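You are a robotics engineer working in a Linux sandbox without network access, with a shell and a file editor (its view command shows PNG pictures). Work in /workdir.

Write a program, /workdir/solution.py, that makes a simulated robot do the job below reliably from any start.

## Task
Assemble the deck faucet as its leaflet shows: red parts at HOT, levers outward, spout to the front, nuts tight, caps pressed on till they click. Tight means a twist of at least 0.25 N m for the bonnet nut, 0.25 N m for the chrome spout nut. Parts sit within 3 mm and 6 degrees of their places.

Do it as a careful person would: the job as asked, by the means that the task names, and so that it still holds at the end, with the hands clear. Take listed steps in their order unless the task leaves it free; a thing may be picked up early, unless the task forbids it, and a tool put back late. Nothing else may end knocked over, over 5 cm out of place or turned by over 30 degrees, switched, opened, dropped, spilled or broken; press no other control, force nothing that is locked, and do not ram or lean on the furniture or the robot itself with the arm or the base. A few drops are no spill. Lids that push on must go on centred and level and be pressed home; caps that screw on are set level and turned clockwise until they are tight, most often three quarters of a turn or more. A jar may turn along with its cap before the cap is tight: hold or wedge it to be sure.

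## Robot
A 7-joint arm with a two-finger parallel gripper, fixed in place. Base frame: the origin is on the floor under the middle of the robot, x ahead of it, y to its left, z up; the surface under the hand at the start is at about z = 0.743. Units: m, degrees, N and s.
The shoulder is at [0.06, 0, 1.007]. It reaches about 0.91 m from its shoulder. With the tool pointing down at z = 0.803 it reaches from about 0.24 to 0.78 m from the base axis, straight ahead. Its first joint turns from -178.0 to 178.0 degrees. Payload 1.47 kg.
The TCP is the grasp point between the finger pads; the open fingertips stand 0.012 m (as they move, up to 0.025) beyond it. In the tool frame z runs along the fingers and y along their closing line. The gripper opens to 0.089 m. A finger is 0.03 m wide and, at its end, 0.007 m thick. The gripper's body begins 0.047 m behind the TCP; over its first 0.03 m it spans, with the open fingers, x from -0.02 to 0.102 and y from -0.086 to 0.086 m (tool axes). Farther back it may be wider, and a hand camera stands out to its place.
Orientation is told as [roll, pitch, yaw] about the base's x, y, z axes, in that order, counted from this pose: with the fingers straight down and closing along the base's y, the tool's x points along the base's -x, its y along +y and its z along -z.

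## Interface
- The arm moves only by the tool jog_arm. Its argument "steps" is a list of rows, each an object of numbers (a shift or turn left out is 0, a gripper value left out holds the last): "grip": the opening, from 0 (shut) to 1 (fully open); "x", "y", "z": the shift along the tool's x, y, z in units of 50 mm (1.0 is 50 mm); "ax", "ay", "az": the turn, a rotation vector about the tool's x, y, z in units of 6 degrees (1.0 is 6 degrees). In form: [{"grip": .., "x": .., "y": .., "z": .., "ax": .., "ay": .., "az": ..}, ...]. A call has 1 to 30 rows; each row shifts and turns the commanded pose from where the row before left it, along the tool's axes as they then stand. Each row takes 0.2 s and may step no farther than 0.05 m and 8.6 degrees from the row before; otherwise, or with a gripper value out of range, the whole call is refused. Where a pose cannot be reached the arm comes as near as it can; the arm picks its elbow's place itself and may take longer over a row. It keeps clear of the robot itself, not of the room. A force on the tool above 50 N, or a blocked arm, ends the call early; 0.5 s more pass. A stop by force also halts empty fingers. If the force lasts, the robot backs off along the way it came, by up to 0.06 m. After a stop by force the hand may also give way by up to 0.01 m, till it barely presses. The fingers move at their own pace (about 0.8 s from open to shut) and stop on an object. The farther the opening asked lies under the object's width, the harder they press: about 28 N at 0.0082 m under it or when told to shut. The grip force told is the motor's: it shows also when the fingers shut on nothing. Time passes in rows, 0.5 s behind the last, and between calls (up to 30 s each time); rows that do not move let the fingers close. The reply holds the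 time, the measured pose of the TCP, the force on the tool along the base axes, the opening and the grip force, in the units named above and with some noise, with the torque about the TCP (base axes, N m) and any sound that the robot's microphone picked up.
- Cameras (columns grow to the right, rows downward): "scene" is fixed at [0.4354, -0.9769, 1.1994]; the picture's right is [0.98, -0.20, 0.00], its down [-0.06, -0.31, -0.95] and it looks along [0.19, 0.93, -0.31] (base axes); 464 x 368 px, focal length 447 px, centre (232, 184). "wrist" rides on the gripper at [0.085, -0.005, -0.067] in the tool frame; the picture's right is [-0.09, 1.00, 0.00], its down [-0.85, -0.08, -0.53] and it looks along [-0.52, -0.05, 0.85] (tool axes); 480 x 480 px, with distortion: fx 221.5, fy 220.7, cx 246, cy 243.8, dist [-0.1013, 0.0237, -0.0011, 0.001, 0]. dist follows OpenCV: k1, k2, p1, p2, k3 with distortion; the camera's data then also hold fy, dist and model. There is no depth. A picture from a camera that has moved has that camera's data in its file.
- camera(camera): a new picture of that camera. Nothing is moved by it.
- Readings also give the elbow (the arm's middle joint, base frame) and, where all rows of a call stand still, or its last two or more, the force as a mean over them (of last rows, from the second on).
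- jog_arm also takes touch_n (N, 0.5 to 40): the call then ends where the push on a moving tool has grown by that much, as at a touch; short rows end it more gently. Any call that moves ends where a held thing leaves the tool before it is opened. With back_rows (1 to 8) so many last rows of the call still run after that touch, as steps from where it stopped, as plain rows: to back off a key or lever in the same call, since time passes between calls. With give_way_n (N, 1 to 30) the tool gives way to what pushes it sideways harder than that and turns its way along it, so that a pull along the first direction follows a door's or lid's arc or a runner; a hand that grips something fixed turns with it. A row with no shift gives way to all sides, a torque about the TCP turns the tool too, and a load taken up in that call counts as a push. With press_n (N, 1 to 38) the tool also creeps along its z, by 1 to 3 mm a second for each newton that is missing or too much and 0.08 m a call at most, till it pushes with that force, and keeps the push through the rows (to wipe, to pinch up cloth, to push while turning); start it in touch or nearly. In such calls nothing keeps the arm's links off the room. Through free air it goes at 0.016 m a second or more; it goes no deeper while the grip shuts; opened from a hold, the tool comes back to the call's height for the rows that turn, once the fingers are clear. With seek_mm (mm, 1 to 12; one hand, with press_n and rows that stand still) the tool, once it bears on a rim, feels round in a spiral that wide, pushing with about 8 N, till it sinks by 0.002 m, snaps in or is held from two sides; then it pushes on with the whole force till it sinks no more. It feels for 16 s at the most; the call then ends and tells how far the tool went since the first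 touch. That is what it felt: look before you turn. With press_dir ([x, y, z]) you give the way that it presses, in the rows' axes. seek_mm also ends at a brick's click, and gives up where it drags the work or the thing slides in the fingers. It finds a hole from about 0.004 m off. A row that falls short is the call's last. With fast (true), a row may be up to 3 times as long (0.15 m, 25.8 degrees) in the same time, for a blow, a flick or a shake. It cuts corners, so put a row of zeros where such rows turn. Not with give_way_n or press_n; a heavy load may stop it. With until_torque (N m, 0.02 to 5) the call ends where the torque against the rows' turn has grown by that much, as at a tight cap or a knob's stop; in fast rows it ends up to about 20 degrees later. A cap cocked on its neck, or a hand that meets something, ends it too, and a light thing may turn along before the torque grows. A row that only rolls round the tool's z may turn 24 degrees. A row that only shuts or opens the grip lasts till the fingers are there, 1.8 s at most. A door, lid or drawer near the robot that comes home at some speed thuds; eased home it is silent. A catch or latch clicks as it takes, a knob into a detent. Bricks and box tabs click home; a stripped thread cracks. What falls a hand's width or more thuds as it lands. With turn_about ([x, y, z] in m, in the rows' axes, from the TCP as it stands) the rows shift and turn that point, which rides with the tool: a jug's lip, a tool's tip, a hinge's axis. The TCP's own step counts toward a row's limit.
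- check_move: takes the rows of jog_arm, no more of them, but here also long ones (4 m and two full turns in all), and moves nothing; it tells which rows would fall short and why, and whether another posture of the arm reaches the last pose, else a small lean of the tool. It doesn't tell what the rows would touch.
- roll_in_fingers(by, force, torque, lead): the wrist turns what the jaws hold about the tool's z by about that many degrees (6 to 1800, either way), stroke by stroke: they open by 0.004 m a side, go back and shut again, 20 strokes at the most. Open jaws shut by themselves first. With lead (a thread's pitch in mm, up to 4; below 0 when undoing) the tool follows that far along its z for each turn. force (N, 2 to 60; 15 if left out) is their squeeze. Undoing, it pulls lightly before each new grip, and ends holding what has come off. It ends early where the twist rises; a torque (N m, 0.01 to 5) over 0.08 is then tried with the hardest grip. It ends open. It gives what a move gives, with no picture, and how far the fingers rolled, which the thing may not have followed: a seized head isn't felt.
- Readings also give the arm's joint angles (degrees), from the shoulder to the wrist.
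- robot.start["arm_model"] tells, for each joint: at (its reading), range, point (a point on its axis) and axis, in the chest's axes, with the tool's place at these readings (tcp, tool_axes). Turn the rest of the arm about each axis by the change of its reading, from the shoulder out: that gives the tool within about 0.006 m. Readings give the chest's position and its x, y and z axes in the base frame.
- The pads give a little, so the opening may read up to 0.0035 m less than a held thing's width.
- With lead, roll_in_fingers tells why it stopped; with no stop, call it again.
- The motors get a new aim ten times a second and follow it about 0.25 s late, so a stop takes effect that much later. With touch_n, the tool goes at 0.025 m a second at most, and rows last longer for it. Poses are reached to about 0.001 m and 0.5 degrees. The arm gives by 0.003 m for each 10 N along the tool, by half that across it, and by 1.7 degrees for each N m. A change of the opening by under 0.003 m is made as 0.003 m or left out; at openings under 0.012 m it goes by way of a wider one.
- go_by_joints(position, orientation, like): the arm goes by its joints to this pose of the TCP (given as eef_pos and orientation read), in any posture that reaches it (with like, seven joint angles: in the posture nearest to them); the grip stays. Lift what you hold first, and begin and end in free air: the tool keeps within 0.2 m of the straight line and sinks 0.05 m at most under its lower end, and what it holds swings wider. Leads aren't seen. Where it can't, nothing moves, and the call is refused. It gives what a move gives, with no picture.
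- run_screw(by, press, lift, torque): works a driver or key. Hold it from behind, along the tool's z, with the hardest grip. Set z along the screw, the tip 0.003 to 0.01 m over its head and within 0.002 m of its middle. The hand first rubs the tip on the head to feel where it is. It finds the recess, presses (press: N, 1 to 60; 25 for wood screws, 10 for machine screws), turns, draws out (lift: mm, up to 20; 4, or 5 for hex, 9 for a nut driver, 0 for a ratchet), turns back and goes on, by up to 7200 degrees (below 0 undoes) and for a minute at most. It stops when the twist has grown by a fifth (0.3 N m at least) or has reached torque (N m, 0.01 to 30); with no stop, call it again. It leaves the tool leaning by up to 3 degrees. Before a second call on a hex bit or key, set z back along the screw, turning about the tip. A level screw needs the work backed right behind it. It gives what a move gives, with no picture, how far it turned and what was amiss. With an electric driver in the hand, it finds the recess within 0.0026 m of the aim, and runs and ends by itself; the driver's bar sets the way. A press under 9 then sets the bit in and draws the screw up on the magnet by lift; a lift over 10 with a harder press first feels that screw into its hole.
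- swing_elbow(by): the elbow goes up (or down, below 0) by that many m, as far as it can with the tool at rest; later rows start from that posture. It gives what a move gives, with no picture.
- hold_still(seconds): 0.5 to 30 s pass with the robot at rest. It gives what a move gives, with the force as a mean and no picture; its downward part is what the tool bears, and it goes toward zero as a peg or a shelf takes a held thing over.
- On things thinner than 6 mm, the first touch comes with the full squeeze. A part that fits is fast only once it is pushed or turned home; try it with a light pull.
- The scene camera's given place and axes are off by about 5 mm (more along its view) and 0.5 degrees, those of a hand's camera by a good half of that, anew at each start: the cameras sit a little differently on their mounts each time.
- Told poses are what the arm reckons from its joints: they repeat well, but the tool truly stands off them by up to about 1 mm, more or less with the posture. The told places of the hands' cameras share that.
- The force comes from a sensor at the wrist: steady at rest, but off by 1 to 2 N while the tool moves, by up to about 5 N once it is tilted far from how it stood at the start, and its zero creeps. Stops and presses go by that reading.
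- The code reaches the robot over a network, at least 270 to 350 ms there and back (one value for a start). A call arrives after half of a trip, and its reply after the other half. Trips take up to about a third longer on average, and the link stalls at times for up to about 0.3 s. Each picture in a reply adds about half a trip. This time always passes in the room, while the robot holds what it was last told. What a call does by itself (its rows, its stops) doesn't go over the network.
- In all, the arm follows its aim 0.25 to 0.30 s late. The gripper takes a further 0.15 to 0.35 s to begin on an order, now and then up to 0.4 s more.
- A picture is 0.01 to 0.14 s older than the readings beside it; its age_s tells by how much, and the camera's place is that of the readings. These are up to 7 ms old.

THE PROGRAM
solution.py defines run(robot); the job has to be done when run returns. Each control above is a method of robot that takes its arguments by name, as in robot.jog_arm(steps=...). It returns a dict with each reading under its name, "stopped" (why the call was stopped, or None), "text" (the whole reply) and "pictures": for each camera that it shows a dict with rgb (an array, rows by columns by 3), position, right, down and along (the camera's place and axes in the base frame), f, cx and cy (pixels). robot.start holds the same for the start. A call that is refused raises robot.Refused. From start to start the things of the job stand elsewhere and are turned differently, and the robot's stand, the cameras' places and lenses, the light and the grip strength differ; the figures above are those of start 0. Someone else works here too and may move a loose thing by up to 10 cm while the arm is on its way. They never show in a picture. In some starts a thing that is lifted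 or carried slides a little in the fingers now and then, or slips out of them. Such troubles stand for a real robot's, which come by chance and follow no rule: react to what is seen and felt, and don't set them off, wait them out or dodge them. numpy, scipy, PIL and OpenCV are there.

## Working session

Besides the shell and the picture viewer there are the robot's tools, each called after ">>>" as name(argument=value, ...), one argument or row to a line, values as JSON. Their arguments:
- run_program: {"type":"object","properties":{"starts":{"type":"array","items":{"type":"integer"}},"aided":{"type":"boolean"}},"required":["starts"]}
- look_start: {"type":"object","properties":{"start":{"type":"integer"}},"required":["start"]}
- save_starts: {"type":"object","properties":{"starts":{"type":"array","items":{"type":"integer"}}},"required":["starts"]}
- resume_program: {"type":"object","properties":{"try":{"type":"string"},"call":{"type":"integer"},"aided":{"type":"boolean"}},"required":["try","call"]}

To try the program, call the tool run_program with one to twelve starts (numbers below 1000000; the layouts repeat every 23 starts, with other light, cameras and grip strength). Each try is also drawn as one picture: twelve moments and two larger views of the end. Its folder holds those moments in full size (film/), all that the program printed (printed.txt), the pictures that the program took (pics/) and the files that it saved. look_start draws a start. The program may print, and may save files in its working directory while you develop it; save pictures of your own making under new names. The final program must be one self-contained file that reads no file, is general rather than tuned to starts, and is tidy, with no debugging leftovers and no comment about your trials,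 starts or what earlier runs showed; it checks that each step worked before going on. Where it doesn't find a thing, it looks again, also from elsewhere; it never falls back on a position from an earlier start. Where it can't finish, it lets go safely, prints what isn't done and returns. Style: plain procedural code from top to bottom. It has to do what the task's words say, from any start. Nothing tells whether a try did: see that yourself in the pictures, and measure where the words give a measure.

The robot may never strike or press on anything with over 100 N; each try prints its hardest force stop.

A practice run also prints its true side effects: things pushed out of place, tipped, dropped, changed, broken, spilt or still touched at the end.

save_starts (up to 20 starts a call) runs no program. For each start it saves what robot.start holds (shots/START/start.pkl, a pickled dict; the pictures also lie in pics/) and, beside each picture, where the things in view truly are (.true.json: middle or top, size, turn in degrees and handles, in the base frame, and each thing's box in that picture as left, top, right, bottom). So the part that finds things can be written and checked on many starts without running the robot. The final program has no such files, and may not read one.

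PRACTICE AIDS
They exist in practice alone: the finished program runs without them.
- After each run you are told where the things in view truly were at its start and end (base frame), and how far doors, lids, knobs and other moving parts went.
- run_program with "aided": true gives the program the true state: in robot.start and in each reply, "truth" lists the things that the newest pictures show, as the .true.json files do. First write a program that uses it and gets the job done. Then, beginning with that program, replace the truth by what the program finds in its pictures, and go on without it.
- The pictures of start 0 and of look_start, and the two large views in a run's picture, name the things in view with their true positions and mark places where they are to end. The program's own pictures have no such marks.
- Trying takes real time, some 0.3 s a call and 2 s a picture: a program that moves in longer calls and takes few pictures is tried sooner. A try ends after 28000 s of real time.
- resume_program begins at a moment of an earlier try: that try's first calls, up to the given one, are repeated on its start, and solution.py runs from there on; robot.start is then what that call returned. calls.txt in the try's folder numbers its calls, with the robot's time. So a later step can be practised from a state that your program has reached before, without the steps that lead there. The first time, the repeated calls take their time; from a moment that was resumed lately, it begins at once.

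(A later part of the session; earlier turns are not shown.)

>>> run_program(
  starts=[408,409,410,411,412,413,414,400],
)

```text
start 408: the program ran to its end; ended at 1218 s after 502 calls; force stops 0; side effects: none; picture: runs/071_start408/film.png
truly, at the start (base frame, m): rubber valve seat middle [0.57, 0.146, 0.742], turned -100.0 degrees; red valve cartridge middle [0.671, 0.288, 0.762], turned -47.0 degrees; chrome valve cover middle [0.719, 0.174, 0.751], turned -94.0 degrees; faucet lever middle [0.598, 0.374, 0.742], turned 32.0 degrees; white bearing ring middle [0.545, -0.225, 0.738], turned -71.0 degrees; rubber valve seat middle [0.448, -0.205, 0.742], turned -31.0 degrees; blue valve cartridge middle [0.718, -0.211, 0.762], turned -140.0 degrees; chrome valve cover middle [0.854, -0.268, 0.751], turned -90.0 degrees; faucet lever middle [0.658, -0.393, 0.742], turned -5.0 degrees; white bearing ring middle [0.588, -0.167, 0.738], turned -85.0 degrees; swing spout middle [0.552, -0.033, 0.771], turned 3.0 degrees; bonnet nut middle [0.659, 0.161, 0.742], turned -78.0 degrees; red index button middle [0.688, -0.318, 0.74], turned -70.0 degrees; bonnet nut middle [0.681, -0.249, 0.742], turned -91.0 degrees; blue index button middle [0.547, 0.326, 0.74], turned -127.0 degrees; chrome spout nut middle [0.73, 0.297, 0.74], turned -82.0 degrees
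truly, at the end (base frame, m): chrome valve cover middle [0.668, 0.078, 0.828], turned -114.0 degrees; faucet lever middle [0.666, 0.106, 0.855], turned 92.0 degrees; white bearing ring middle [0.673, -0.029, 0.868], turned -44.0 degrees; chrome valve cover middle [0.678, -0.136, 0.828], turned -70.0 degrees; faucet lever middle [0.679, -0.164, 0.855], turned -87.0 degrees; white bearing ring middle [0.672, -0.029, 0.824], turned 46.0 degrees; swing spout middle [0.603, -0.031, 0.853], turned -88.0 degrees; red index button middle [0.667, 0.078, 0.871], turned -40.0 degrees; blue index button middle [0.678, -0.136, 0.871], turned -157.0 degrees; chrome spout nut middle [0.672, -0.029, 0.879], turned 119.0 degrees; black dome cap middle [0.672, -0.029, 0.895], turned -81.0 degrees; faucet leaflet middle [0.891, 0.041, 0.872], turned -88.0 degrees

start 409: the program ran to its end; ended at 1259 s after 527 calls; force stops 0; side effects: none; picture: runs/071_start409/film.png
truly, at the start (base frame, m): rubber valve seat middle [0.537, 0.368, 0.748], turned -104.0 degrees; red valve cartridge middle [0.593, 0.451, 0.766], turned -45.0 degrees; chrome valve cover middle [0.693, 0.331, 0.756], turned -90.0 degrees; faucet lever middle [0.631, 0.549, 0.748], turned -30.0 degrees; white bearing ring middle [0.595, 0.169, 0.744], turned -69.0 degrees; rubber valve seat middle [0.596, -0.121, 0.748], turned -96.0 degrees; blue valve cartridge middle [0.72, -0.042, 0.766], turned -90.0 degrees; chrome valve cover middle [0.814, -0.144, 0.756], turned -40.0 degrees; faucet lever middle [0.6, -0.318, 0.748], turned 42.0 degrees; white bearing ring middle [0.675, -0.052, 0.744], turned -50.0 degrees; swing spout middle [0.541, 0.109, 0.774], turned 8.0 degrees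; bonnet nut middle [0.617, 0.363, 0.748], turned -77.0 degrees; red index button middle [0.546, -0.208, 0.747], turned -91.0 degrees; bonnet nut middle [0.676, -0.206, 0.748], turned -58.0 degrees; blue index button middle [0.603, 0.277, 0.747], turned -59.0 degrees; chrome spout nut middle [0.65, 0.468, 0.746], turned -70.0 degrees
truly, at the end (base frame, m): chrome valve cover middle [0.648, 0.217, 0.83], turned -107.0 degrees; faucet lever middle [0.645, 0.24, 0.853], turned 97.0 degrees; white bearing ring middle [0.66, 0.123, 0.826], turned -80.0 degrees; chrome valve cover middle [0.674, 0.03, 0.83], turned -21.0 degrees; faucet lever middle [0.676, 0.006, 0.853], turned -83.0 degrees; white bearing ring middle [0.661, 0.123, 0.865], turned -41.0 degrees; swing spout middle [0.6, 0.116, 0.851], turned -84.0 degrees; red index button middle [0.648, 0.216, 0.867], turned -61.0 degrees; blue index button middle [0.673, 0.03, 0.867], turned -77.0 degrees; chrome spout nut middle [0.66, 0.123, 0.874], turned -27.0 degrees; black dome cap middle [0.66, 0.123, 0.888], turned -34.0 degrees; faucet leaflet middle [0.895, 0.117, 0.863], turned -86.0 degrees

start 410: the program ran to its end; ended at 1193 s after 494 calls; force stops 0; side effects: none; picture: runs/071_start410/film.png
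truly, at the start (base frame, m): rubber valve seat middle [0.578, 0.119, 0.749], turned -106.0 degrees; red valve cartridge middle [0.724, 0.248, 0.769], turned -89.0 degrees; chrome valve cover middle [0.754, 0.139, 0.758], turned -92.0 degrees; faucet lever middle [0.66, 0.341, 0.749], turned -28.0 degrees; white bearing ring middle [0.477, 0.07, 0.745], turned -135.0 degrees; rubber valve seat middle [0.514, -0.297, 0.749], turned -101.0 degrees; blue valve cartridge middle [0.671, -0.252, 0.769], turned -127.0 degrees; chrome valve cover middle [0.834, -0.308, 0.758], turned -115.0 degrees; faucet lever middle [0.586, -0.426, 0.749], turned 27.0 degrees; white bearing ring middle [0.501, -0.23, 0.745], turned -95.0 degrees; swing spout middle [0.538, -0.063, 0.778], turned -5.0 degrees; bonnet nut middle [0.65, 0.123, 0.749], turned -85.0 degrees; red index button middle [0.434, -0.308, 0.747], turned -119.0 degrees; bonnet nut middle [0.623, -0.364, 0.749], turned -72.0 degrees; blue index button middle [0.462, 0.176, 0.747], turned -97.0 degrees; chrome spout nut middle [0.844, 0.186, 0.747], turned -111.0 degrees
truly, at the end (base frame, m): chrome valve cover middle [0.666, 0.039, 0.835], turned -107.0 degrees; faucet lever middle [0.666, 0.067, 0.862], turned 89.0 degrees; white bearing ring middle [0.665, -0.067, 0.875], turned -147.0 degrees; chrome valve cover middle [0.664, -0.173, 0.835], turned -94.0 degrees; faucet lever middle [0.663, -0.201, 0.862], turned -90.0 degrees; white bearing ring middle [0.664, -0.067, 0.831], turned -80.0 degrees; swing spout middle [0.595, -0.066, 0.859], turned -91.0 degrees; red index button middle [0.665, 0.04, 0.877], turned -78.0 degrees; blue index button middle [0.664, -0.173, 0.877], turned -122.0 degrees;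 chrome spout nut middle [0.664, -0.067, 0.885], turned 152.0 degrees; black dome cap middle [0.664, -0.067, 0.901], turned -102.0 degrees; faucet leaflet middle [0.9, -0.048, 0.864], turned -92.0 degrees

start 411: the program ran to its end; ended at 1165 s after 483 calls; force stops 0; side effects: none; picture: runs/071_start411/film.png
truly, at the start (base frame, m): rubber valve seat middle [0.592, 0.088, 0.758], turned -84.0 degrees; red valve cartridge middle [0.635, -0.32, 0.777], turned -78.0 degrees; chrome valve cover middle [0.723, 0.012, 0.766], turned -75.0 degrees; faucet lever middle [0.605, 0.244, 0.758], turned -21.0 degrees; white bearing ring middle [0.511, 0.04, 0.754], turned -57.0 degrees; rubber valve seat middle [0.537, -0.356, 0.758], turned -75.0 degrees; blue valve cartridge middle [0.652, 0.198, 0.777], turned -113.0 degrees; chrome valve cover middle [0.724, -0.419, 0.766], turned -145.0 degrees; faucet lever middle [0.627, -0.516, 0.758], turned -17.0 degrees; white bearing ring middle [0.449, -0.315, 0.754], turned -97.0 degrees; swing spout middle [0.52, -0.126, 0.786], turned -6.0 degrees; bonnet nut middle [0.646, 0.091, 0.757], turned -87.0 degrees; red index button middle [0.715, 0.134, 0.756], turned -60.0 degrees; bonnet nut middle [0.617, -0.408, 0.757], turned -117.0 degrees; blue index button middle [0.495, 0.101, 0.756], turned -99.0 degrees; chrome spout nut middle [0.535, -0.462, 0.756], turned -76.0 degrees
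truly, at the end (base frame, m): chrome valve cover middle [0.65, -0.036, 0.843], turned -115.0 degrees; faucet lever middle [0.652, -0.009, 0.869], turned 84.0 degrees; white bearing ring middle [0.639, -0.139, 0.839], turned -70.0 degrees; chrome valve cover middle [0.63, -0.243, 0.843], turned -116.0 degrees; faucet lever middle [0.626, -0.27, 0.869], turned -95.0 degrees; white bearing ring middle [0.64, -0.14, 0.882], turned -65.0 degrees; swing spout middle [0.572, -0.132, 0.867], turned -97.0 degrees; red index button middle [0.65, -0.036, 0.884], turned -76.0 degrees; blue index button middle [0.629, -0.243, 0.884], turned -115.0 degrees; chrome spout nut middle [0.639, -0.139, 0.892], turned 23.0 degrees; black dome cap middle [0.639, -0.139, 0.907], turned -54.0 degrees; faucet leaflet middle [0.867, -0.126, 0.887], turned -95.0 degrees
Trying again: the lever is no longer where it was.
Trying again: the lever is not where it was.

start 412: the program ran to its end; ended at 1292 s after 539 calls; force stops 0; side effects: none; picture: runs/071_start412/film.png
truly, at the start (base frame, m): rubber valve seat middle [0.448, -0.016, 0.744], turned -83.0 degrees; red valve cartridge middle [0.691, -0.329, 0.763], turned -44.0 degrees; chrome valve cover middle [0.668, 0.033, 0.752], turned -96.0 degrees; faucet lever middle [0.818, 0.165, 0.744], turned -44.0 degrees; white bearing ring middle [0.51, -0.066, 0.74], turned -113.0 degrees; rubber valve seat middle [0.474, -0.281, 0.744], turned -88.0 degrees; blue valve cartridge middle [0.665, 0.126, 0.763], turned 179.0 degrees; chrome valve cover middle [0.554, -0.425, 0.752], turned -125.0 degrees; faucet lever middle [0.626, -0.578, 0.744], turned 11.0 degrees; white bearing ring middle [0.429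, -0.272, 0.74], turned -103.0 degrees; swing spout middle [0.512, -0.177, 0.771], turned -18.0 degrees; bonnet nut middle [0.77, 0.055, 0.744], turned -132.0 degrees; red index button middle [0.405, -0.496, 0.743], turned -93.0 degrees; bonnet nut middle [0.541, -0.521, 0.744], turned -82.0 degrees; blue index button middle [0.604, 0.142, 0.743], turned -88.0 degrees; chrome spout nut middle [0.657, -0.028, 0.742], turned -84.0 degrees
truly, at the end (base frame, m): chrome valve cover middle [0.657, -0.111, 0.828], turned -112.0 degrees; faucet lever middle [0.662, -0.086, 0.853], turned 76.0 degrees; white bearing ring middle [0.635, -0.208, 0.824], turned -83.0 degrees; chrome valve cover middle [0.613, -0.306, 0.828], turned -110.0 degrees; faucet lever middle [0.606, -0.33, 0.853], turned -103.0 degrees; white bearing ring middle [0.635, -0.208, 0.865], turned -80.0 degrees; swing spout middle [0.571, -0.194, 0.851], turned -103.0 degrees; red index button middle [0.656, -0.111, 0.868], turned -51.0 degrees; blue index button middle [0.612, -0.305, 0.868], turned -118.0 degrees; chrome spout nut middle [0.634, -0.208, 0.875], turned 169.0 degrees; black dome cap middle [0.634, -0.208, 0.89], turned -86.0 degrees; faucet leaflet middle [0.867, -0.288, 0.876], turned -105.0 degrees

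start 413: the program ran to its end; ended at 1318 s after 553 calls; force stops 0; side effects: none; picture: runs/071_start413/film.png
truly, at the start (base frame, m): rubber valve seat middle [0.611, 0.1, 0.745], turned -77.0 degrees; chrome valve cover middle [0.726, 0.067, 0.752], turned -81.0 degrees; faucet lever middle [0.599, 0.246, 0.745], turned -11.0 degrees; white bearing ring middle [0.601, -0.004, 0.741], turned -109.0 degrees; rubber valve seat middle [0.442, -0.292, 0.745], turned -64.0 degrees; blue valve cartridge middle [0.671, 0.086, 0.763], turned -106.0 degrees; chrome valve cover middle [0.709, -0.439, 0.752], turned -121.0 degrees; faucet lever middle [0.73, -0.535, 0.745], turned 35.0 degrees; white bearing ring middle [0.446, -0.2, 0.741], turned -88.0 degrees; swing spout middle [0.531, -0.133, 0.772], turned -6.0 degrees; bonnet nut middle [0.737, -0.006, 0.744], turned -111.0 degrees; red index button middle [0.553, -0.443, 0.743], turned -68.0 degrees; bonnet nut middle [0.59, -0.501, 0.744], turned -100.0 degrees; blue index button middle [0.672, 0.145, 0.743], turned -96.0 degrees; chrome spout nut middle [0.756, 0.135, 0.743], turned -57.0 degrees; black dome cap middle [0.777, -0.371, 0.745], turned -100.0 degrees
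truly, at the end (base frame, m): chrome valve cover middle [0.66, -0.046, 0.828], turned -97.0 degrees; faucet lever middle [0.663, -0.021, 0.853], turned 84.0 degrees; white bearing ring middle [0.651, -0.146, 0.866], turned -119.0 degrees; chrome valve cover middle [0.641, -0.246, 0.828], turned -89.0 degrees; faucet lever middle [0.638, -0.272, 0.853], turned -96.0 degrees; white bearing ring middle [0.65, -0.146, 0.824], turned -71.0 degrees; swing spout middle [0.585, -0.139, 0.851], turned -97.0 degrees; red index button middle [0.66, -0.047, 0.868], turned -33.0 degrees; blue index button middle [0.64, -0.246, 0.868], turned -116.0 degrees; chrome spout nut middle [0.65, -0.146, 0.875], turned 149.0 degrees; black dome cap middle [0.65, -0.146, 0.89], turned -81.0 degrees; faucet leaflet middle [0.875, -0.131, 0.859], turned -91.0 degrees
Trying again: the blue cartridge slipped out of the fingers.

start 414: the program ran to its end; ended at 1287 s after 531 calls; force stops 0; side effects: none; picture: runs/071_start414/film.png
truly, at the start (base frame, m): rubber valve seat middle [0.52, 0.131, 0.751], turned -129.0 degrees; red valve cartridge middle [0.633, -0.301, 0.769], turned -86.0 degrees; chrome valve cover middle [0.72, 0.17, 0.759], turned -69.0 degrees; faucet lever middle [0.672, 0.382, 0.751], turned 19.0 degrees; white bearing ring middle [0.488, 0.096, 0.747], turned -87.0 degrees; rubber valve seat middle [0.661, 0.277, 0.751], turned -112.0 degrees; blue valve cartridge middle [0.601, 0.222, 0.769], turned -102.0 degrees; chrome valve cover middle [0.877, -0.268, 0.759], turned -99.0 degrees; faucet lever middle [0.805, -0.418, 0.751], turned 30.0 degrees; white bearing ring middle [0.549, -0.323, 0.747], turned -39.0 degrees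; swing spout middle [0.55, -0.047, 0.778], turned 5.0 degrees; bonnet nut middle [0.615, 0.168, 0.75], turned -56.0 degrees; red index button middle [0.559, -0.214, 0.749], turned -90.0 degrees; bonnet nut middle [0.693, -0.356, 0.75], turned -75.0 degrees; blue index button middle [0.657, -0.242, 0.749], turned -104.0 degrees; chrome spout nut middle [0.839, -0.217, 0.749], turned -55.0 degrees
truly, at the end (base frame, m): chrome valve cover middle [0.663, 0.06, 0.835], turned -109.0 degrees; faucet lever middle [0.66, 0.087, 0.86], turned 95.0 degrees; white bearing ring middle [0.67, -0.04, 0.831], turned -101.0 degrees; chrome valve cover middle [0.679, -0.14, 0.835], turned -74.0 degrees; faucet lever middle [0.681, -0.166, 0.86], turned -86.0 degrees; white bearing ring middle [0.671, -0.04, 0.872], turned -11.0 degrees; swing spout middle [0.605, -0.045, 0.858], turned -86.0 degrees; red index button middle [0.662, 0.061, 0.875], turned -60.0 degrees; blue index button middle [0.679, -0.14, 0.875], turned -140.0 degrees; chrome spout nut middle [0.67, -0.04, 0.882], turned -63.0 degrees; black dome cap middle [0.67, -0.04, 0.897], turned -108.0 degrees; faucet leaflet middle [0.886, 0.052, 0.88], turned -83.0 degrees
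Trying again: the lever slipped out of the fingers.

start 400: the program ran to its end; ended at 1362 s after 591 calls; force stops 0; side effects: none; picture: runs/071_start400/film.png
truly, at the start (base frame, m): rubber valve seat middle [0.577, -0.027, 0.757], turned -153.0 degrees; red valve cartridge middle [0.626, 0.132, 0.776], turned -71.0 degrees; chrome valve cover middle [0.671, -0.029, 0.765], turned -109.0 degrees; faucet lever middle [0.829, 0.119, 0.757], turned -35.0 degrees; white bearing ring middle [0.437, -0.129, 0.753], turned -80.0 degrees; rubber valve seat middle [0.57, -0.371, 0.757], turned -125.0 degrees; blue valve cartridge middle [0.544, -0.439, 0.776], turned -139.0 degrees; chrome valve cover middle [0.679, -0.539, 0.765], turned -135.0 degrees; faucet lever middle [0.456, -0.562, 0.757], turned -9.0 degrees; white bearing ring middle [0.381, -0.314, 0.753], turned -133.0 degrees; swing spout middle [0.489, -0.204, 0.782], turned -19.0 degrees; bonnet nut middle [0.449, 0.018, 0.757], turned -112.0 degrees; red index button middle [0.429, -0.435, 0.756], turned -94.0 degrees; bonnet nut middle [0.503, -0.515, 0.757], turned -112.0 degrees; blue index button middle [0.679, 0.035, 0.756], turned -72.0 degrees; chrome spout nut middle [0.776, 0.066, 0.755], turned -109.0 degrees
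truly, at the end (base frame, m): chrome valve cover middle [0.638, -0.109, 0.841], turned -123.0 degrees; faucet lever middle [0.643, -0.084, 0.866], turned 78.0 degrees; white bearing ring middle [0.616, -0.206, 0.837], turned -90.0 degrees; chrome valve cover middle [0.594, -0.303, 0.841], turned -105.0 degrees; faucet lever middle [0.588, -0.328, 0.866], turned -103.0 degrees; white bearing ring middle [0.616, -0.206, 0.878], turned -91.0 degrees; swing spout middle [0.553, -0.19, 0.864], turned -105.0 degrees; red index button middle [0.637, -0.109, 0.88], turned -59.0 degrees; blue index button middle [0.594, -0.303, 0.88], turned -86.0 degrees; chrome spout nut middle [0.615, -0.206, 0.887], turned -147.0 degrees; black dome cap middle [0.615, -0.206, 0.902], turned -36.0 degrees; faucet leaflet middle [0.855, -0.272, 0.89], turned -103.0 degrees
Trying again: the cover is no longer where it was.
Trying again: the cover is not where it was.
Trying again: the spout nut slipped out of the fingers.
Trying again: the blue button slipped out of the fingers.
```

```bash
cd /workdir && cmp solution.py tmp/final_3.py && echo same && wc solution.py
```

```text
same
 1550  9704 75122 solution.py
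```

>>> run_program(
  starts=[507,508,509,510,511,512,513,514],
)

```text
start 507: the program ran to its end; ended at 1327 s after 556 calls; force stops 0; side effects: none; picture: runs/072_start507/film.png
truly, at the start (base frame, m): rubber valve seat middle [0.524, -0.353, 0.747], turned -82.0 degrees; red valve cartridge middle [0.726, 0.042, 0.765], turned -71.0 degrees; chrome valve cover middle [0.676, -0.04, 0.755], turned -103.0 degrees; faucet lever middle [0.672, 0.115, 0.747], turned 2.0 degrees; white bearing ring middle [0.51, -0.007, 0.744], turned -71.0 degrees; rubber valve seat middle [0.436, -0.347, 0.747], turned -137.0 degrees; blue valve cartridge middle [0.616, -0.41, 0.765], turned -174.0 degrees; chrome valve cover middle [0.527, -0.474, 0.755], turned -107.0 degrees; faucet lever middle [0.604, -0.635, 0.747], turned -27.0 degrees; white bearing ring middle [0.463, -0.125, 0.744], turned -113.0 degrees; swing spout middle [0.513, -0.198, 0.774], turned -15.0 degrees; red index button middle [0.403, -0.415, 0.746], turned -95.0 degrees; bonnet nut middle [0.569, -0.419, 0.747], turned -110.0 degrees; blue index button middle [0.558, 0.024, 0.746], turned -78.0 degrees; chrome spout nut middle [0.817, 0.032, 0.745], turned -77.0 degrees; black dome cap middle [0.675, -0.453, 0.747], turned -111.0 degrees
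truly, at the end (base frame, m): chrome valve cover middle [0.654, -0.137, 0.83], turned -130.0 degrees; faucet lever middle [0.66, -0.112, 0.855], turned 75.0 degrees; white bearing ring middle [0.629, -0.231, 0.866], turned -90.0 degrees; chrome valve cover middle [0.604, -0.325, 0.83], turned -77.0 degrees; faucet lever middle [0.597, -0.349, 0.855], turned -106.0 degrees; white bearing ring middle [0.628, -0.231, 0.826], turned -109.0 degrees; swing spout middle [0.568, -0.214, 0.853], turned -106.0 degrees; red index button middle [0.654, -0.137, 0.869], turned -60.0 degrees; blue index button middle [0.603, -0.325, 0.869], turned -98.0 degrees; chrome spout nut middle [0.628, -0.231, 0.876], turned -20.0 degrees; black dome cap middle [0.628, -0.231, 0.89], turned -91.0 degrees; faucet leaflet middle [0.849, -0.259, 0.87], turned -106.0 degrees
Trying again: the spout nut is no longer where it was.
Trying again: the spout nut is not where it was.

start 508: the program ran to its end; ended at 1415 s after 555 calls; force stops 0; side effects: none; picture: runs/072_start508/film.png
truly, at the start (base frame, m): rubber valve seat middle [0.749, -0.226, 0.739], turned 74.0 degrees; red valve cartridge middle [0.676, -0.301, 0.759], turned 122.0 degrees; chrome valve cover middle [0.598, -0.237, 0.748], turned 84.0 degrees; faucet lever middle [0.618, -0.429, 0.739], turned 159.0 degrees; white bearing ring middle [0.814, -0.204, 0.735], turned 101.0 degrees; rubber valve seat middle [0.697, 0.106, 0.739], turned 90.0 degrees; blue valve cartridge middle [0.545, 0.083, 0.759], turned 35.0 degrees; chrome valve cover middle [0.57, 0.283, 0.748], turned 79.0 degrees; faucet lever middle [0.433, 0.322, 0.739], turned 175.0 degrees; white bearing ring middle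 [0.771, 0.127, 0.735], turned 111.0 degrees; swing spout middle [0.763, -0.005, 0.769], turned -171.0 degrees; bonnet nut middle [0.671, -0.213, 0.738], turned 100.0 degrees; red index button middle [0.559, 0.164, 0.737], turned 87.0 degrees; bonnet nut middle [0.634, 0.205, 0.738], turned 80.0 degrees; blue index button middle [0.771, -0.348, 0.737], turned 98.0 degrees; chrome spout nut middle [0.716, 0.308, 0.737], turned 92.0 degrees
truly, at the end (base frame, m): chrome valve cover middle [0.662, -0.129, 0.826], turned 94.0 degrees; faucet lever middle [0.665, -0.157, 0.853], turned -81.0 degrees; white bearing ring middle [0.644, -0.021, 0.867], turned 123.0 degrees; chrome valve cover middle [0.629, 0.088, 0.826], turned 58.0 degrees; faucet lever middle [0.624, 0.116, 0.853], turned 98.0 degrees; white bearing ring middle [0.644, -0.021, 0.821], turned 109.0 degrees; swing spout middle [0.715, -0.011, 0.851], turned 98.0 degrees; red index button middle [0.661, -0.129, 0.87], turned 92.0 degrees; blue index button middle [0.628, 0.088, 0.87], turned 134.0 degrees; chrome spout nut middle [0.644, -0.021, 0.878], turned 36.0 degrees; black dome cap middle [0.644, -0.021, 0.894], turned 166.0 degrees; faucet leaflet middle [0.412, -0.04, 0.871], turned 96.0 degrees

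start 509: the program ran to its end; ended at 1338 s after 543 calls; force stops 0; side effects: none; picture: runs/072_start509/film.png
truly, at the start (base frame, m): rubber valve seat middle [0.573, -0.048, 0.747], turned -125.0 degrees; red valve cartridge middle [0.538, -0.434, 0.767], turned -74.0 degrees; chrome valve cover middle [0.705, 0.015, 0.756], turned -67.0 degrees; faucet lever middle [0.599, 0.253, 0.747], turned -32.0 degrees; white bearing ring middle [0.47, -0.021, 0.743], turned -101.0 degrees; rubber valve seat middle [0.569, -0.331, 0.747], turned -70.0 degrees; blue valve cartridge middle [0.654, 0.07, 0.767], turned -139.0 degrees; chrome valve cover middle [0.772, -0.426, 0.756], turned -108.0 degrees; faucet lever middle [0.724, -0.541, 0.747], turned -26.0 degrees; white bearing ring middle [0.524, 0.087, 0.743], turned -78.0 degrees; swing spout middle [0.514, -0.148, 0.776], turned -8.0 degrees; bonnet nut middle [0.389, -0.331, 0.746], turned -67.0 degrees; red index button middle [0.62, 0.01, 0.745], turned -71.0 degrees; bonnet nut middle [0.554, -0.485, 0.746], turned -125.0 degrees; blue index button middle [0.457, -0.282, 0.745], turned -101.0 degrees; chrome spout nut middle [0.748, 0.12, 0.745], turned -130.0 degrees
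truly, at the end (base frame, m): chrome valve cover middle [0.648, -0.061, 0.833], turned -77.0 degrees; faucet lever middle [0.652, -0.034, 0.86], turned 81.0 degrees; white bearing ring middle [0.632, -0.168, 0.829], turned -109.0 degrees; chrome valve cover middle [0.617, -0.274, 0.833], turned -84.0 degrees; faucet lever middle [0.612, -0.302, 0.86], turned -99.0 degrees; white bearing ring middle [0.632, -0.168, 0.873], turned -100.0 degrees; swing spout middle [0.563, -0.156, 0.858], turned -101.0 degrees; red index button middle [0.648, -0.061, 0.876], turned -79.0 degrees; blue index button middle [0.616, -0.274, 0.876], turned -95.0 degrees; chrome spout nut middle [0.632, -0.168, 0.884], turned -134.0 degrees; black dome cap middle [0.632, -0.168, 0.9], turned -48.0 degrees; faucet leaflet middle [0.872, -0.146, 0.88], turned -95.0 degrees
Trying again: the lever is no longer where it was.
Trying again: the lever is not where it was.

start 510: the program ran to its end; ended at 1380 s after 568 calls; force stops 0; side effects: none; picture: runs/072_start510/film.png
truly, at the start (base frame, m): rubber valve seat middle [0.58, 0.192, 0.743], turned -137.0 degrees; red valve cartridge middle [0.669, 0.23, 0.761], turned -75.0 degrees; chrome valve cover middle [0.714, 0.11, 0.751], turned -68.0 degrees; faucet lever middle [0.652, 0.298, 0.743], turned 11.0 degrees; white bearing ring middle [0.471, -0.048, 0.739], turned -90.0 degrees; rubber valve seat middle [0.613, -0.227, 0.743], turned -120.0 degrees; blue valve cartridge middle [0.645, -0.336, 0.761], turned -140.0 degrees; chrome valve cover middle [0.739, -0.36, 0.751], turned -89.0 degrees; faucet lever middle [0.698, -0.465, 0.743], turned -8.0 degrees; white bearing ring middle [0.459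, -0.155, 0.739], turned -115.0 degrees; swing spout middle [0.552, -0.083, 0.769], turned 1.0 degrees; bonnet nut middle [0.65, 0.09, 0.743], turned -46.0 degrees; red index button middle [0.526, -0.257, 0.742], turned -77.0 degrees; bonnet nut middle [0.716, -0.265, 0.743], turned -76.0 degrees; blue index button middle [0.574, 0.105, 0.742], turned -62.0 degrees; chrome spout nut middle [0.763, 0.255, 0.741], turned -82.0 degrees
truly, at the end (base frame, m): chrome valve cover middle [0.671, 0.014, 0.825], turned -113.0 degrees; faucet lever middle [0.67, 0.039, 0.85], turned 91.0 degrees; chrome valve cover middle [0.675, -0.179, 0.825], turned -58.0 degrees; faucet lever middle [0.675, -0.204, 0.85], turned -89.0 degrees; swing spout middle [0.61, -0.083, 0.848], turned -90.0 degrees; red index button middle [0.671, 0.014, 0.864], turned -47.0 degrees; blue index button middle [0.674, -0.179, 0.864], turned -72.0 degrees; chrome spout nut middle [0.672, -0.082, 0.871], turned 91.0 degrees; black dome cap middle [0.672, -0.082, 0.885], turned -51.0 degrees; faucet leaflet middle [0.884, -0.022, 0.862], turned -91.0 degrees
Trying again: the spout nut slipped out of the fingers.
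Trying again: the lever slipped out of the fingers.

start 511: the program ran to its end; ended at 1380 s after 584 calls; force stops 0; side effects: none; picture: runs/072_start511/film.png
truly, at the start (base frame, m): rubber valve seat middle [0.501, 0.026, 0.748], turned -92.0 degrees; red valve cartridge middle [0.625, -0.367, 0.767], turned -74.0 degrees; chrome valve cover middle [0.734, 0.037, 0.756], turned -97.0 degrees; faucet lever middle [0.782, 0.216, 0.748], turned -10.0 degrees; white bearing ring middle [0.58, -0.031, 0.744], turned -92.0 degrees; rubber valve seat middle [0.572, -0.3, 0.748], turned -119.0 degrees; blue valve cartridge middle [0.65, 0.118, 0.767], turned -126.0 degrees; chrome valve cover middle [0.672, -0.46, 0.756], turned -141.0 degrees; faucet lever middle [0.619, -0.626, 0.748], turned 17.0 degrees; white bearing ring middle [0.467, -0.254, 0.744], turned -76.0 degrees; swing spout middle [0.521, -0.162, 0.775], turned -16.0 degrees; bonnet nut middle [0.678, 0.018, 0.747], turned -114.0 degrees; red index button middle [0.481, -0.406, 0.746], turned -74.0 degrees; bonnet nut middle [0.586, -0.421, 0.747], turned -83.0 degrees; blue index button middle [0.47, 0.081, 0.746], turned -138.0 degrees; chrome spout nut middle [0.755, 0.162, 0.746], turned -83.0 degrees
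truly, at the end (base frame, m): chrome valve cover middle [0.662, -0.081, 0.832], turned -107.0 degrees; faucet lever middle [0.666, -0.055, 0.858], turned 82.0 degrees; white bearing ring middle [0.648, -0.182, 0.828], turned 127.0 degrees; chrome valve cover middle [0.636, -0.282, 0.832], turned -113.0 degrees; faucet lever middle [0.632, -0.309, 0.858], turned -98.0 degrees; white bearing ring middle [0.649, -0.182, 0.87], turned -79.0 degrees; swing spout middle [0.584, -0.173, 0.855], turned -99.0 degrees; red index button middle [0.662, -0.081, 0.873], turned -39.0 degrees; blue index button middle [0.635, -0.283, 0.873], turned -158.0 degrees; chrome spout nut middle [0.649, -0.182, 0.88], turned 38.0 degrees; black dome cap middle [0.649, -0.182, 0.895], turned -97.0 degrees; faucet leaflet middle [0.871, -0.208, 0.875], turned -101.0 degrees
Trying again: the blue cartridge did not go home at COLD.
Trying again: the cover slipped out of the fingers.

start 512: the program ran to its end; ended at 1194 s after 521 calls; force stops 0; side effects: none; picture: runs/072_start512/film.png
truly, at the start (base frame, m): rubber valve seat middle [0.516, 0.264, 0.741], turned -83.0 degrees; red valve cartridge middle [0.567, 0.37, 0.76], turned -61.0 degrees; chrome valve cover middle [0.676, 0.269, 0.749], turned -62.0 degrees; faucet lever middle [0.53, 0.417, 0.741], turned 6.0 degrees; white bearing ring middle [0.595, 0.123, 0.737], turned -76.0 degrees; rubber valve seat middle [0.621, -0.214, 0.741], turned -64.0 degrees; blue valve cartridge middle [0.705, -0.155, 0.76], turned -108.0 degrees; chrome valve cover middle [0.878, -0.163, 0.749], turned -84.0 degrees; faucet lever middle [0.767, -0.33, 0.741], turned -10.0 degrees; white bearing ring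 middle [0.591, -0.099, 0.737], turned -60.0 degrees; swing spout middle [0.549, 0.048, 0.769], turned 13.0 degrees; bonnet nut middle [0.595, 0.295, 0.741], turned -87.0 degrees; red index button middle [0.484, -0.136, 0.739], turned -92.0 degrees; bonnet nut middle [0.73, -0.215, 0.741], turned -91.0 degrees; blue index button middle [0.43, 0.248, 0.739], turned -117.0 degrees; chrome spout nut middle [0.653, 0.389, 0.739], turned -69.0 degrees
truly, at the end (base frame, m): chrome valve cover middle [0.644, 0.173, 0.825], turned -97.0 degrees; faucet lever middle [0.639, 0.198, 0.851], turned 102.0 degrees; white bearing ring middle [0.667, 0.072, 0.864], turned -76.0 degrees; chrome valve cover middle [0.689, -0.028, 0.825], turned -59.0 degrees; faucet lever middle [0.693, -0.054, 0.851], turned -78.0 degrees; white bearing ring middle [0.666, 0.072, 0.821], turned -33.0 degrees; swing spout middle [0.601, 0.059, 0.849], turned -79.0 degrees; red index button middle [0.644, 0.172, 0.866], turned -62.0 degrees; blue index button middle [0.688, -0.028, 0.866], turned -137.0 degrees; chrome spout nut middle [0.666, 0.072, 0.874], turned 144.0 degrees; black dome cap middle [0.666, 0.072, 0.889], turned -90.0 degrees; faucet leaflet middle [0.879, 0.134, 0.865], turned -74.0 degrees
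Trying again: the cover slipped out of the fingers.
Trying again: the seat is no longer where it was.
Trying again: the seat is not where it was.

start 513: the program ran to its end; ended at 1136 s after 486 calls; force stops 0; side effects: none; picture: runs/072_start513/film.png
truly, at the start (base frame, m): rubber valve seat middle [0.536, 0.174, 0.744], turned -94.0 degrees; red valve cartridge middle [0.682, -0.201, 0.763], turned -55.0 degrees; chrome valve cover middle [0.689, 0.192, 0.752], turned -111.0 degrees; faucet lever middle [0.624, 0.363, 0.744], turned -20.0 degrees; white bearing ring middle [0.479, 0.111, 0.74], turned -120.0 degrees; rubber valve seat middle [0.714, -0.256, 0.744], turned -98.0 degrees; blue valve cartridge middle [0.613, 0.161, 0.763], turned -140.0 degrees; chrome valve cover middle [0.754, -0.293, 0.752], turned -65.0 degrees; faucet lever middle [0.638, -0.441, 0.744], turned 12.0 degrees; white bearing ring middle [0.498, -0.16, 0.74], turned -45.0 degrees; swing spout middle [0.533, -0.038, 0.771], turned 6.0 degrees; bonnet nut middle [0.578, 0.199, 0.744], turned -53.0 degrees; red index button middle [0.582, 0.272, 0.742], turned -64.0 degrees; bonnet nut middle [0.669, -0.269, 0.744], turned -69.0 degrees; blue index button middle [0.648, -0.335, 0.742], turned -64.0 degrees; chrome spout nut middle [0.808, 0.235, 0.742], turned -97.0 degrees
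truly, at the end (base frame, m): chrome valve cover middle [0.642, 0.073, 0.828], turned -121.0 degrees; faucet lever middle [0.639, 0.099, 0.853], turned 96.0 degrees; white bearing ring middle [0.653, -0.027, 0.865], turned -133.0 degrees; chrome valve cover middle [0.664, -0.126, 0.828], turned -35.0 degrees; faucet lever middle [0.667, -0.152, 0.853], turned -84.0 degrees; white bearing ring middle [0.653, -0.027, 0.824], turned -45.0 degrees; swing spout middle [0.588, -0.033, 0.851], turned -85.0 degrees; red index button middle [0.642, 0.073, 0.868], turned -84.0 degrees; blue index button middle [0.664, -0.127, 0.868], turned -29.0 degrees; chrome spout nut middle [0.653, -0.027, 0.875], turned 113.0 degrees; black dome cap middle [0.653, -0.027, 0.89], turned 5.0 degrees
Trying again: the bonnet nut is not where it was.

start 514: the program ran to its end; ended at 1415 s after 592 calls; force stops 0; side effects: none; picture: runs/072_start514/film.png
truly, at the start (base frame, m): rubber valve seat middle [0.533, 0.05, 0.745], turned -101.0 degrees; red valve cartridge middle [0.726, 0.127, 0.764], turned -76.0 degrees; chrome valve cover middle [0.758, -0.049, 0.753], turned -73.0 degrees; faucet lever middle [0.659, 0.186, 0.745], turned 8.0 degrees; white bearing ring middle [0.523, -0.027, 0.741], turned -86.0 degrees; rubber valve seat middle [0.651, 0.042, 0.745], turned -99.0 degrees; blue valve cartridge middle [0.664, -0.402, 0.764], turned -131.0 degrees; chrome valve cover middle [0.649, -0.526, 0.753], turned -89.0 degrees; faucet lever middle [0.537, -0.529, 0.745], turned -27.0 degrees; white bearing ring middle [0.54, -0.319, 0.741], turned -95.0 degrees; swing spout middle [0.526, -0.182, 0.772], turned -11.0 degrees; bonnet nut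 middle [0.609, -0.385, 0.744], turned -125.0 degrees; red index button middle [0.597, 0.011, 0.743], turned -63.0 degrees; bonnet nut middle [0.468, -0.423, 0.744], turned -127.0 degrees; blue index button middle [0.583, -0.48, 0.743], turned -127.0 degrees; chrome spout nut middle [0.869, 0.013, 0.743], turned -150.0 degrees
truly, at the end (base frame, m): chrome valve cover middle [0.663, -0.108, 0.829], turned -85.0 degrees; faucet lever middle [0.667, -0.082, 0.854], turned 79.0 degrees; white bearing ring middle [0.644, -0.207, 0.866], turned -93.0 degrees; chrome valve cover middle [0.626, -0.306, 0.829], turned -58.0 degrees; faucet lever middle [0.621, -0.33, 0.854], turned -100.0 degrees; white bearing ring middle [0.643, -0.207, 0.825], turned 85.0 degrees; swing spout middle [0.58, -0.193, 0.852], turned -102.0 degrees; red index button middle [0.662, -0.108, 0.869], turned -81.0 degrees; blue index button middle [0.625, -0.305, 0.869], turned -97.0 degrees; chrome spout nut middle [0.643, -0.206, 0.876], turned 141.0 degrees; black dome cap middle [0.643, -0.206, 0.891], turned -72.0 degrees; faucet leaflet middle [0.841, -0.341, 0.873], turned -101.0 degrees
Trying again: the cover slipped out of the fingers.
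Trying again: the spout nut slipped out of the fingers.
```

View /workdir/runs/072_start511/film.png

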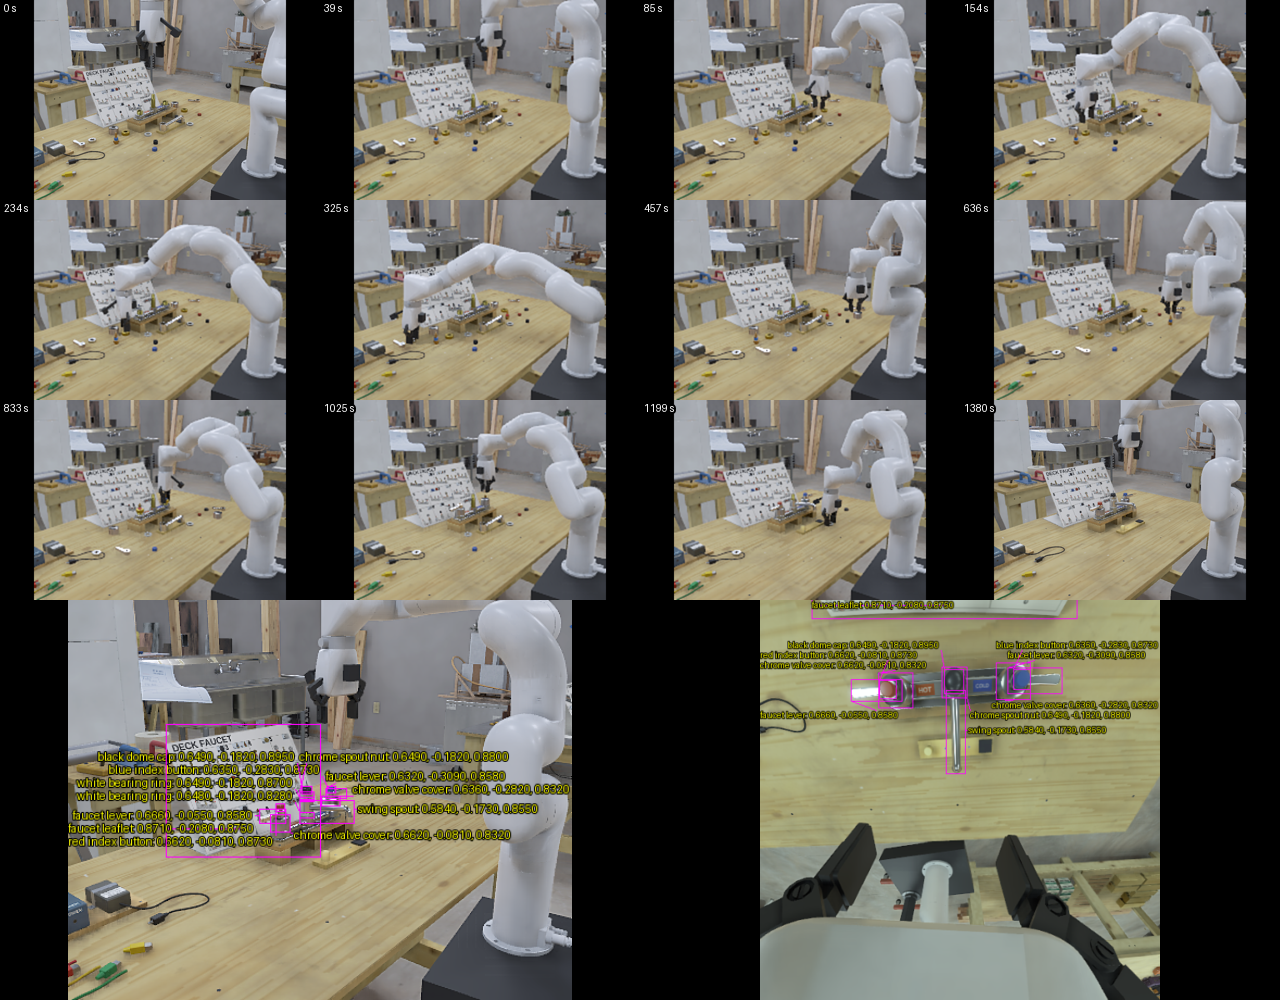

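View /workdir/runs/072_start510/film.png

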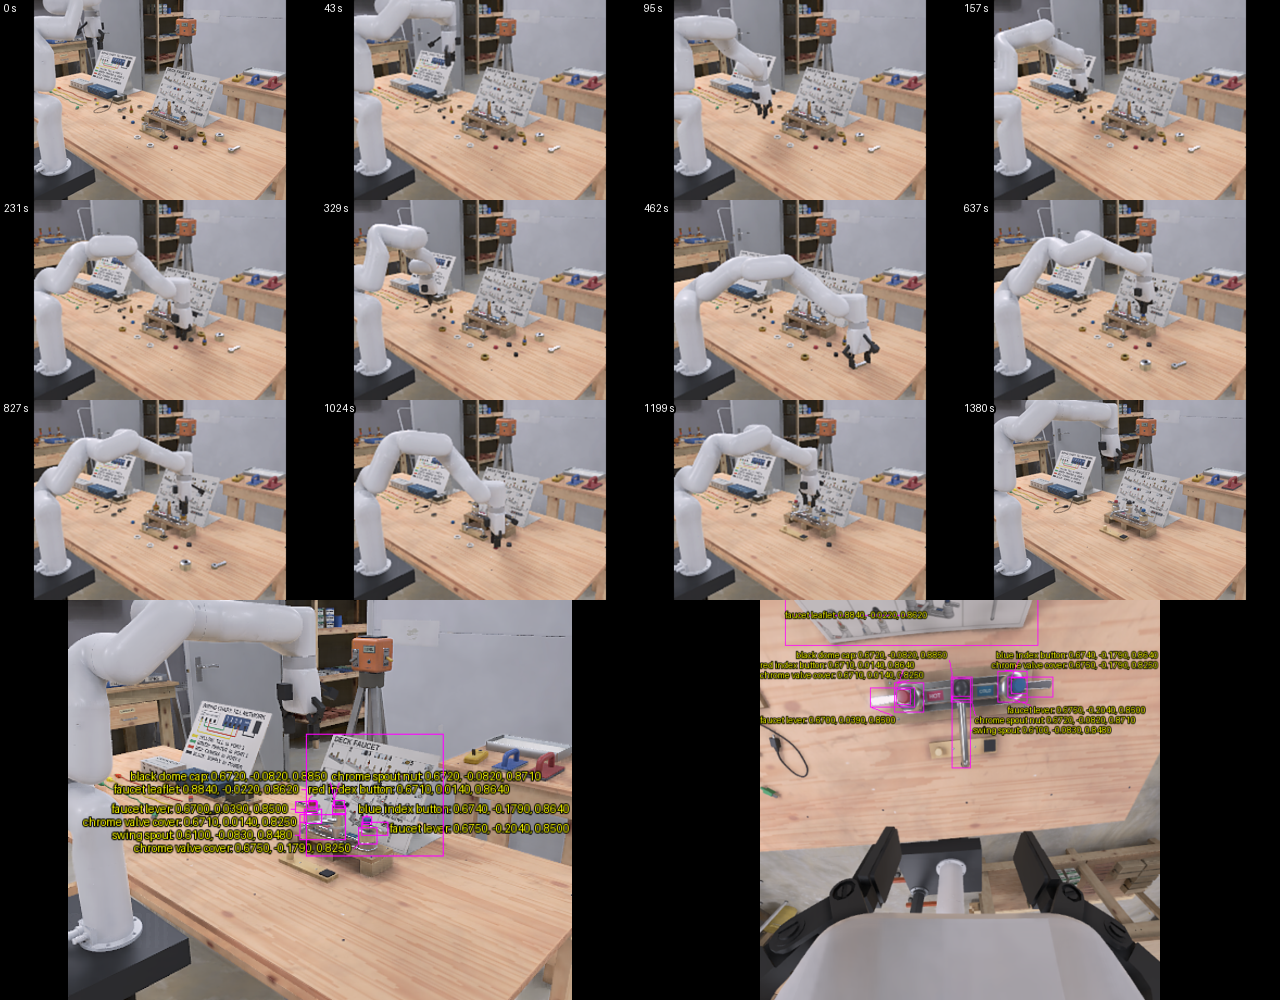

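```bash
cd /workdir && for d in runs/072_*; do echo $d; cat $d/printed.txt; done; ls runs/072_start511; cmp solution.py tmp/final_3.py && echo same
```

```text
runs/072_start507
Trying again: the spout nut is no longer where it was.
Trying again: the spout nut is not where it was.
runs/072_start508
runs/072_start509
Trying again: the lever is no longer where it was.
Trying again: the lever is not where it was.
runs/072_start510
Trying again: the spout nut slipped out of the fingers.
Trying again: the lever slipped out of the fingers.
runs/072_start511
Trying again: the blue cartridge did not go home at COLD.
Trying again: the cover slipped out of the fingers.
runs/072_start512
Trying again: the cover slipped out of the fingers.
Trying again: the seat is no longer where it was.
Trying again: the seat is not where it was.
runs/072_start513
Trying again: the bonnet nut is not where it was.
runs/072_start514
Trying again: the cover slipped out of the fingers.
Trying again: the spout nut slipped out of the fingers.
calls.txt
film
film.png
pics
printed.txt
solution.py
same
```

```bash
cd /workdir && head -c 1500 runs/072_start511/calls.txt; echo; grep -c . runs/072_start511/calls.txt; grep -n "did not go home" -B45 -A12 solution.py | head -150
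```

```text
1 3.7 s go_by_joints
2 5.0 s jog_arm
3 7.6 s jog_arm
4 7.9 s camera
5 11.1 s jog_arm
6 11.4 s camera
7 14.6 s jog_arm
8 14.9 s camera
9 18.1 s jog_arm
10 18.4 s camera
11 21.6 s jog_arm
12 21.8 s camera
13 26.5 s jog_arm
14 26.8 s camera
15 30.4 s jog_arm
16 30.7 s camera
17 33.7 s jog_arm
18 34.0 s camera
19 39.4 s jog_arm
20 39.7 s camera
21 45.1 s jog_arm
22 45.4 s camera
23 48.4 s jog_arm
24 48.7 s camera
25 58.1 s jog_arm
26 58.4 s camera
27 61.0 s jog_arm
28 61.3 s camera
29 63.9 s jog_arm
30 64.2 s camera
31 70.8 s jog_arm
32 71.1 s camera
33 73.7 s jog_arm
34 74.0 s camera
35 76.6 s jog_arm
36 76.9 s camera
37 85.4 s jog_arm
38 86.4 s jog_arm
39 86.7 s camera
40 96.5 s jog_arm
41 96.9 s camera
42 102.5 s jog_arm
43 102.8 s camera
44 108.6 s jog_arm
45 108.9 s camera
46 115.4 s jog_arm
47 115.7 s camera
48 121.6 s jog_arm
49 121.9 s camera
50 126.6 s jog_arm
51 126.9 s camera
52 134.2 s jog_arm
53 134.5 s camera
54 141.6 s jog_arm
55 141.8 s camera
56 148.1 s jog_arm
57 148.4 s camera
58 154.4 s jog_arm
59 154.7 s camera
60 160.1 s jog_arm
61 160.4 s camera
62 165.2 s jog_arm
63 165.5 s camera
64 170.4 s jog_arm
65 170.7 s camera
66 175.4 s jog_arm
67 175.7 s camera
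68 182.1 s jog_arm
69 182.4 s camera
70 188.5 s jog_arm
71 188.8 s camera
72 197.2 s jog_arm
73 197.5 s camera
74 208.2 s jog_arm
75 208.5 s camera
76 209.9 s jog_arm
77 211.7 s jog_arm
78 213.6 s jog_arm
79 214.8 s jog_arm
80 218.8 s jog_arm
81 222.2 s jog_arm
82 223.8 s jog_arm
83 225.1 s jog_arm
84 229.7
584
1383-    """A cartridge's lugs are in line with one pair of its stem's flats: turn it till they sink into their slots."""
1384-    square = arm.pose[3]
1385-    for turn in (0, 90, 95, 85, 5, -5):
1386-        before = arm.pose[3]
1387-        if turn_hand(before - square - turn, 6, 0.13)[1]:
1388-            turn_hand(arm.pose[3] - before, 6, 1.0)
1389-            press(14)
1390-            return lower_onto(z, 3 * MM, 2 * HOME)
1391-        press(9)
1392-        if arm.at[2] < z + 2.5 * MM:
1393-            return True
1394-    return False
1395-
1396-
1397-def take_back(part, above, z):
1398-    """What slips out over its site may fall onto it: grip there."""
1399-    travel(raised(above, 0.01), opening_for(part))
1400-    feel_towards(raised(above, z - above[2]))
1401-    set_grip(0)
1402-    if arm.opening > sized(part.width) - 3.5 * MM:
1403-        arm.held = part
1404-    else:
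1405-        set_grip(opening_for(part))
1406-
1407-
1408-def set_on(part, site, seat):
1409-    top = SOCKET_TOP if part.kind in ("seat", "cartridge") else POST_TOP if site == "the post" else STEM_TOP
1410-    top = world.faucet[2] + sized(top)
1411-    # The fingers cannot follow a seat into its socket or a ring to the post's foot: these slide the last bit.
1412-    depth = {"seat": sized(part.grip[2]) - MM, "ring": 0.058}.get(part.kind, np.inf)
1413-    z, beyond = max(seat[2], top - depth) - arm.hold[2], 3 * MM * (seat[2] > top - depth)
1414-    yaw = azimuth(seat) + wrap(seat[3] - azimuth(seat), 180)
1415-    if part.kind in ("lever", "spout"):
1416-        yaw = seat[3] - arm.hold[3]
1417-    levelling = -arm.hold[4] * heading(arm.hold[3])[0]
1418-    above = holding_pose(np.r_[seat[:2], top + 0.012], yaw, levelling)
1419-    try:
1420-        travel(above)
1421-        move(raised(above, -0.005))
1422-        if part.kind == "cartridge":
1423-            home = lower_onto(z, beyond, sized(LUGS + 2)) and key_in(z)
1424-        else:
1425-            home = lower_onto(z, beyond) or part.kind in THREADS and arm.at[2] < z + 2 * HOME
1426-        if not home:
1427-            jog(rows_to(above, 0.01) + [STILL])
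1428:            raise Failed(f"the {part.name} did not go home at {site}")
1429-        if part.kind == "spout":   # feeling round may have swung it
1430-            jog(rows_to(raised(above, arm.pose[2] - above[2])) + [STILL])
1431-    except Failed:
1432-        if not arm.held and apart(arm.pose, above) < 0.04:
1433-            take_back(part, above, z)
1434-        raise
1435-
1436-
1437-def seen_in_place(part):
1438-    """Look straight down on a site: a black seat hides the socket's brass, a white ring the grey plate."""
1439-    over = np.r_[part.placing[:2], world.faucet[2] + sized(POST_TOP + 130)]
1440-    view = look_from(camera_pose_over(over, azimuth(over)), FULL_OPENING)
```

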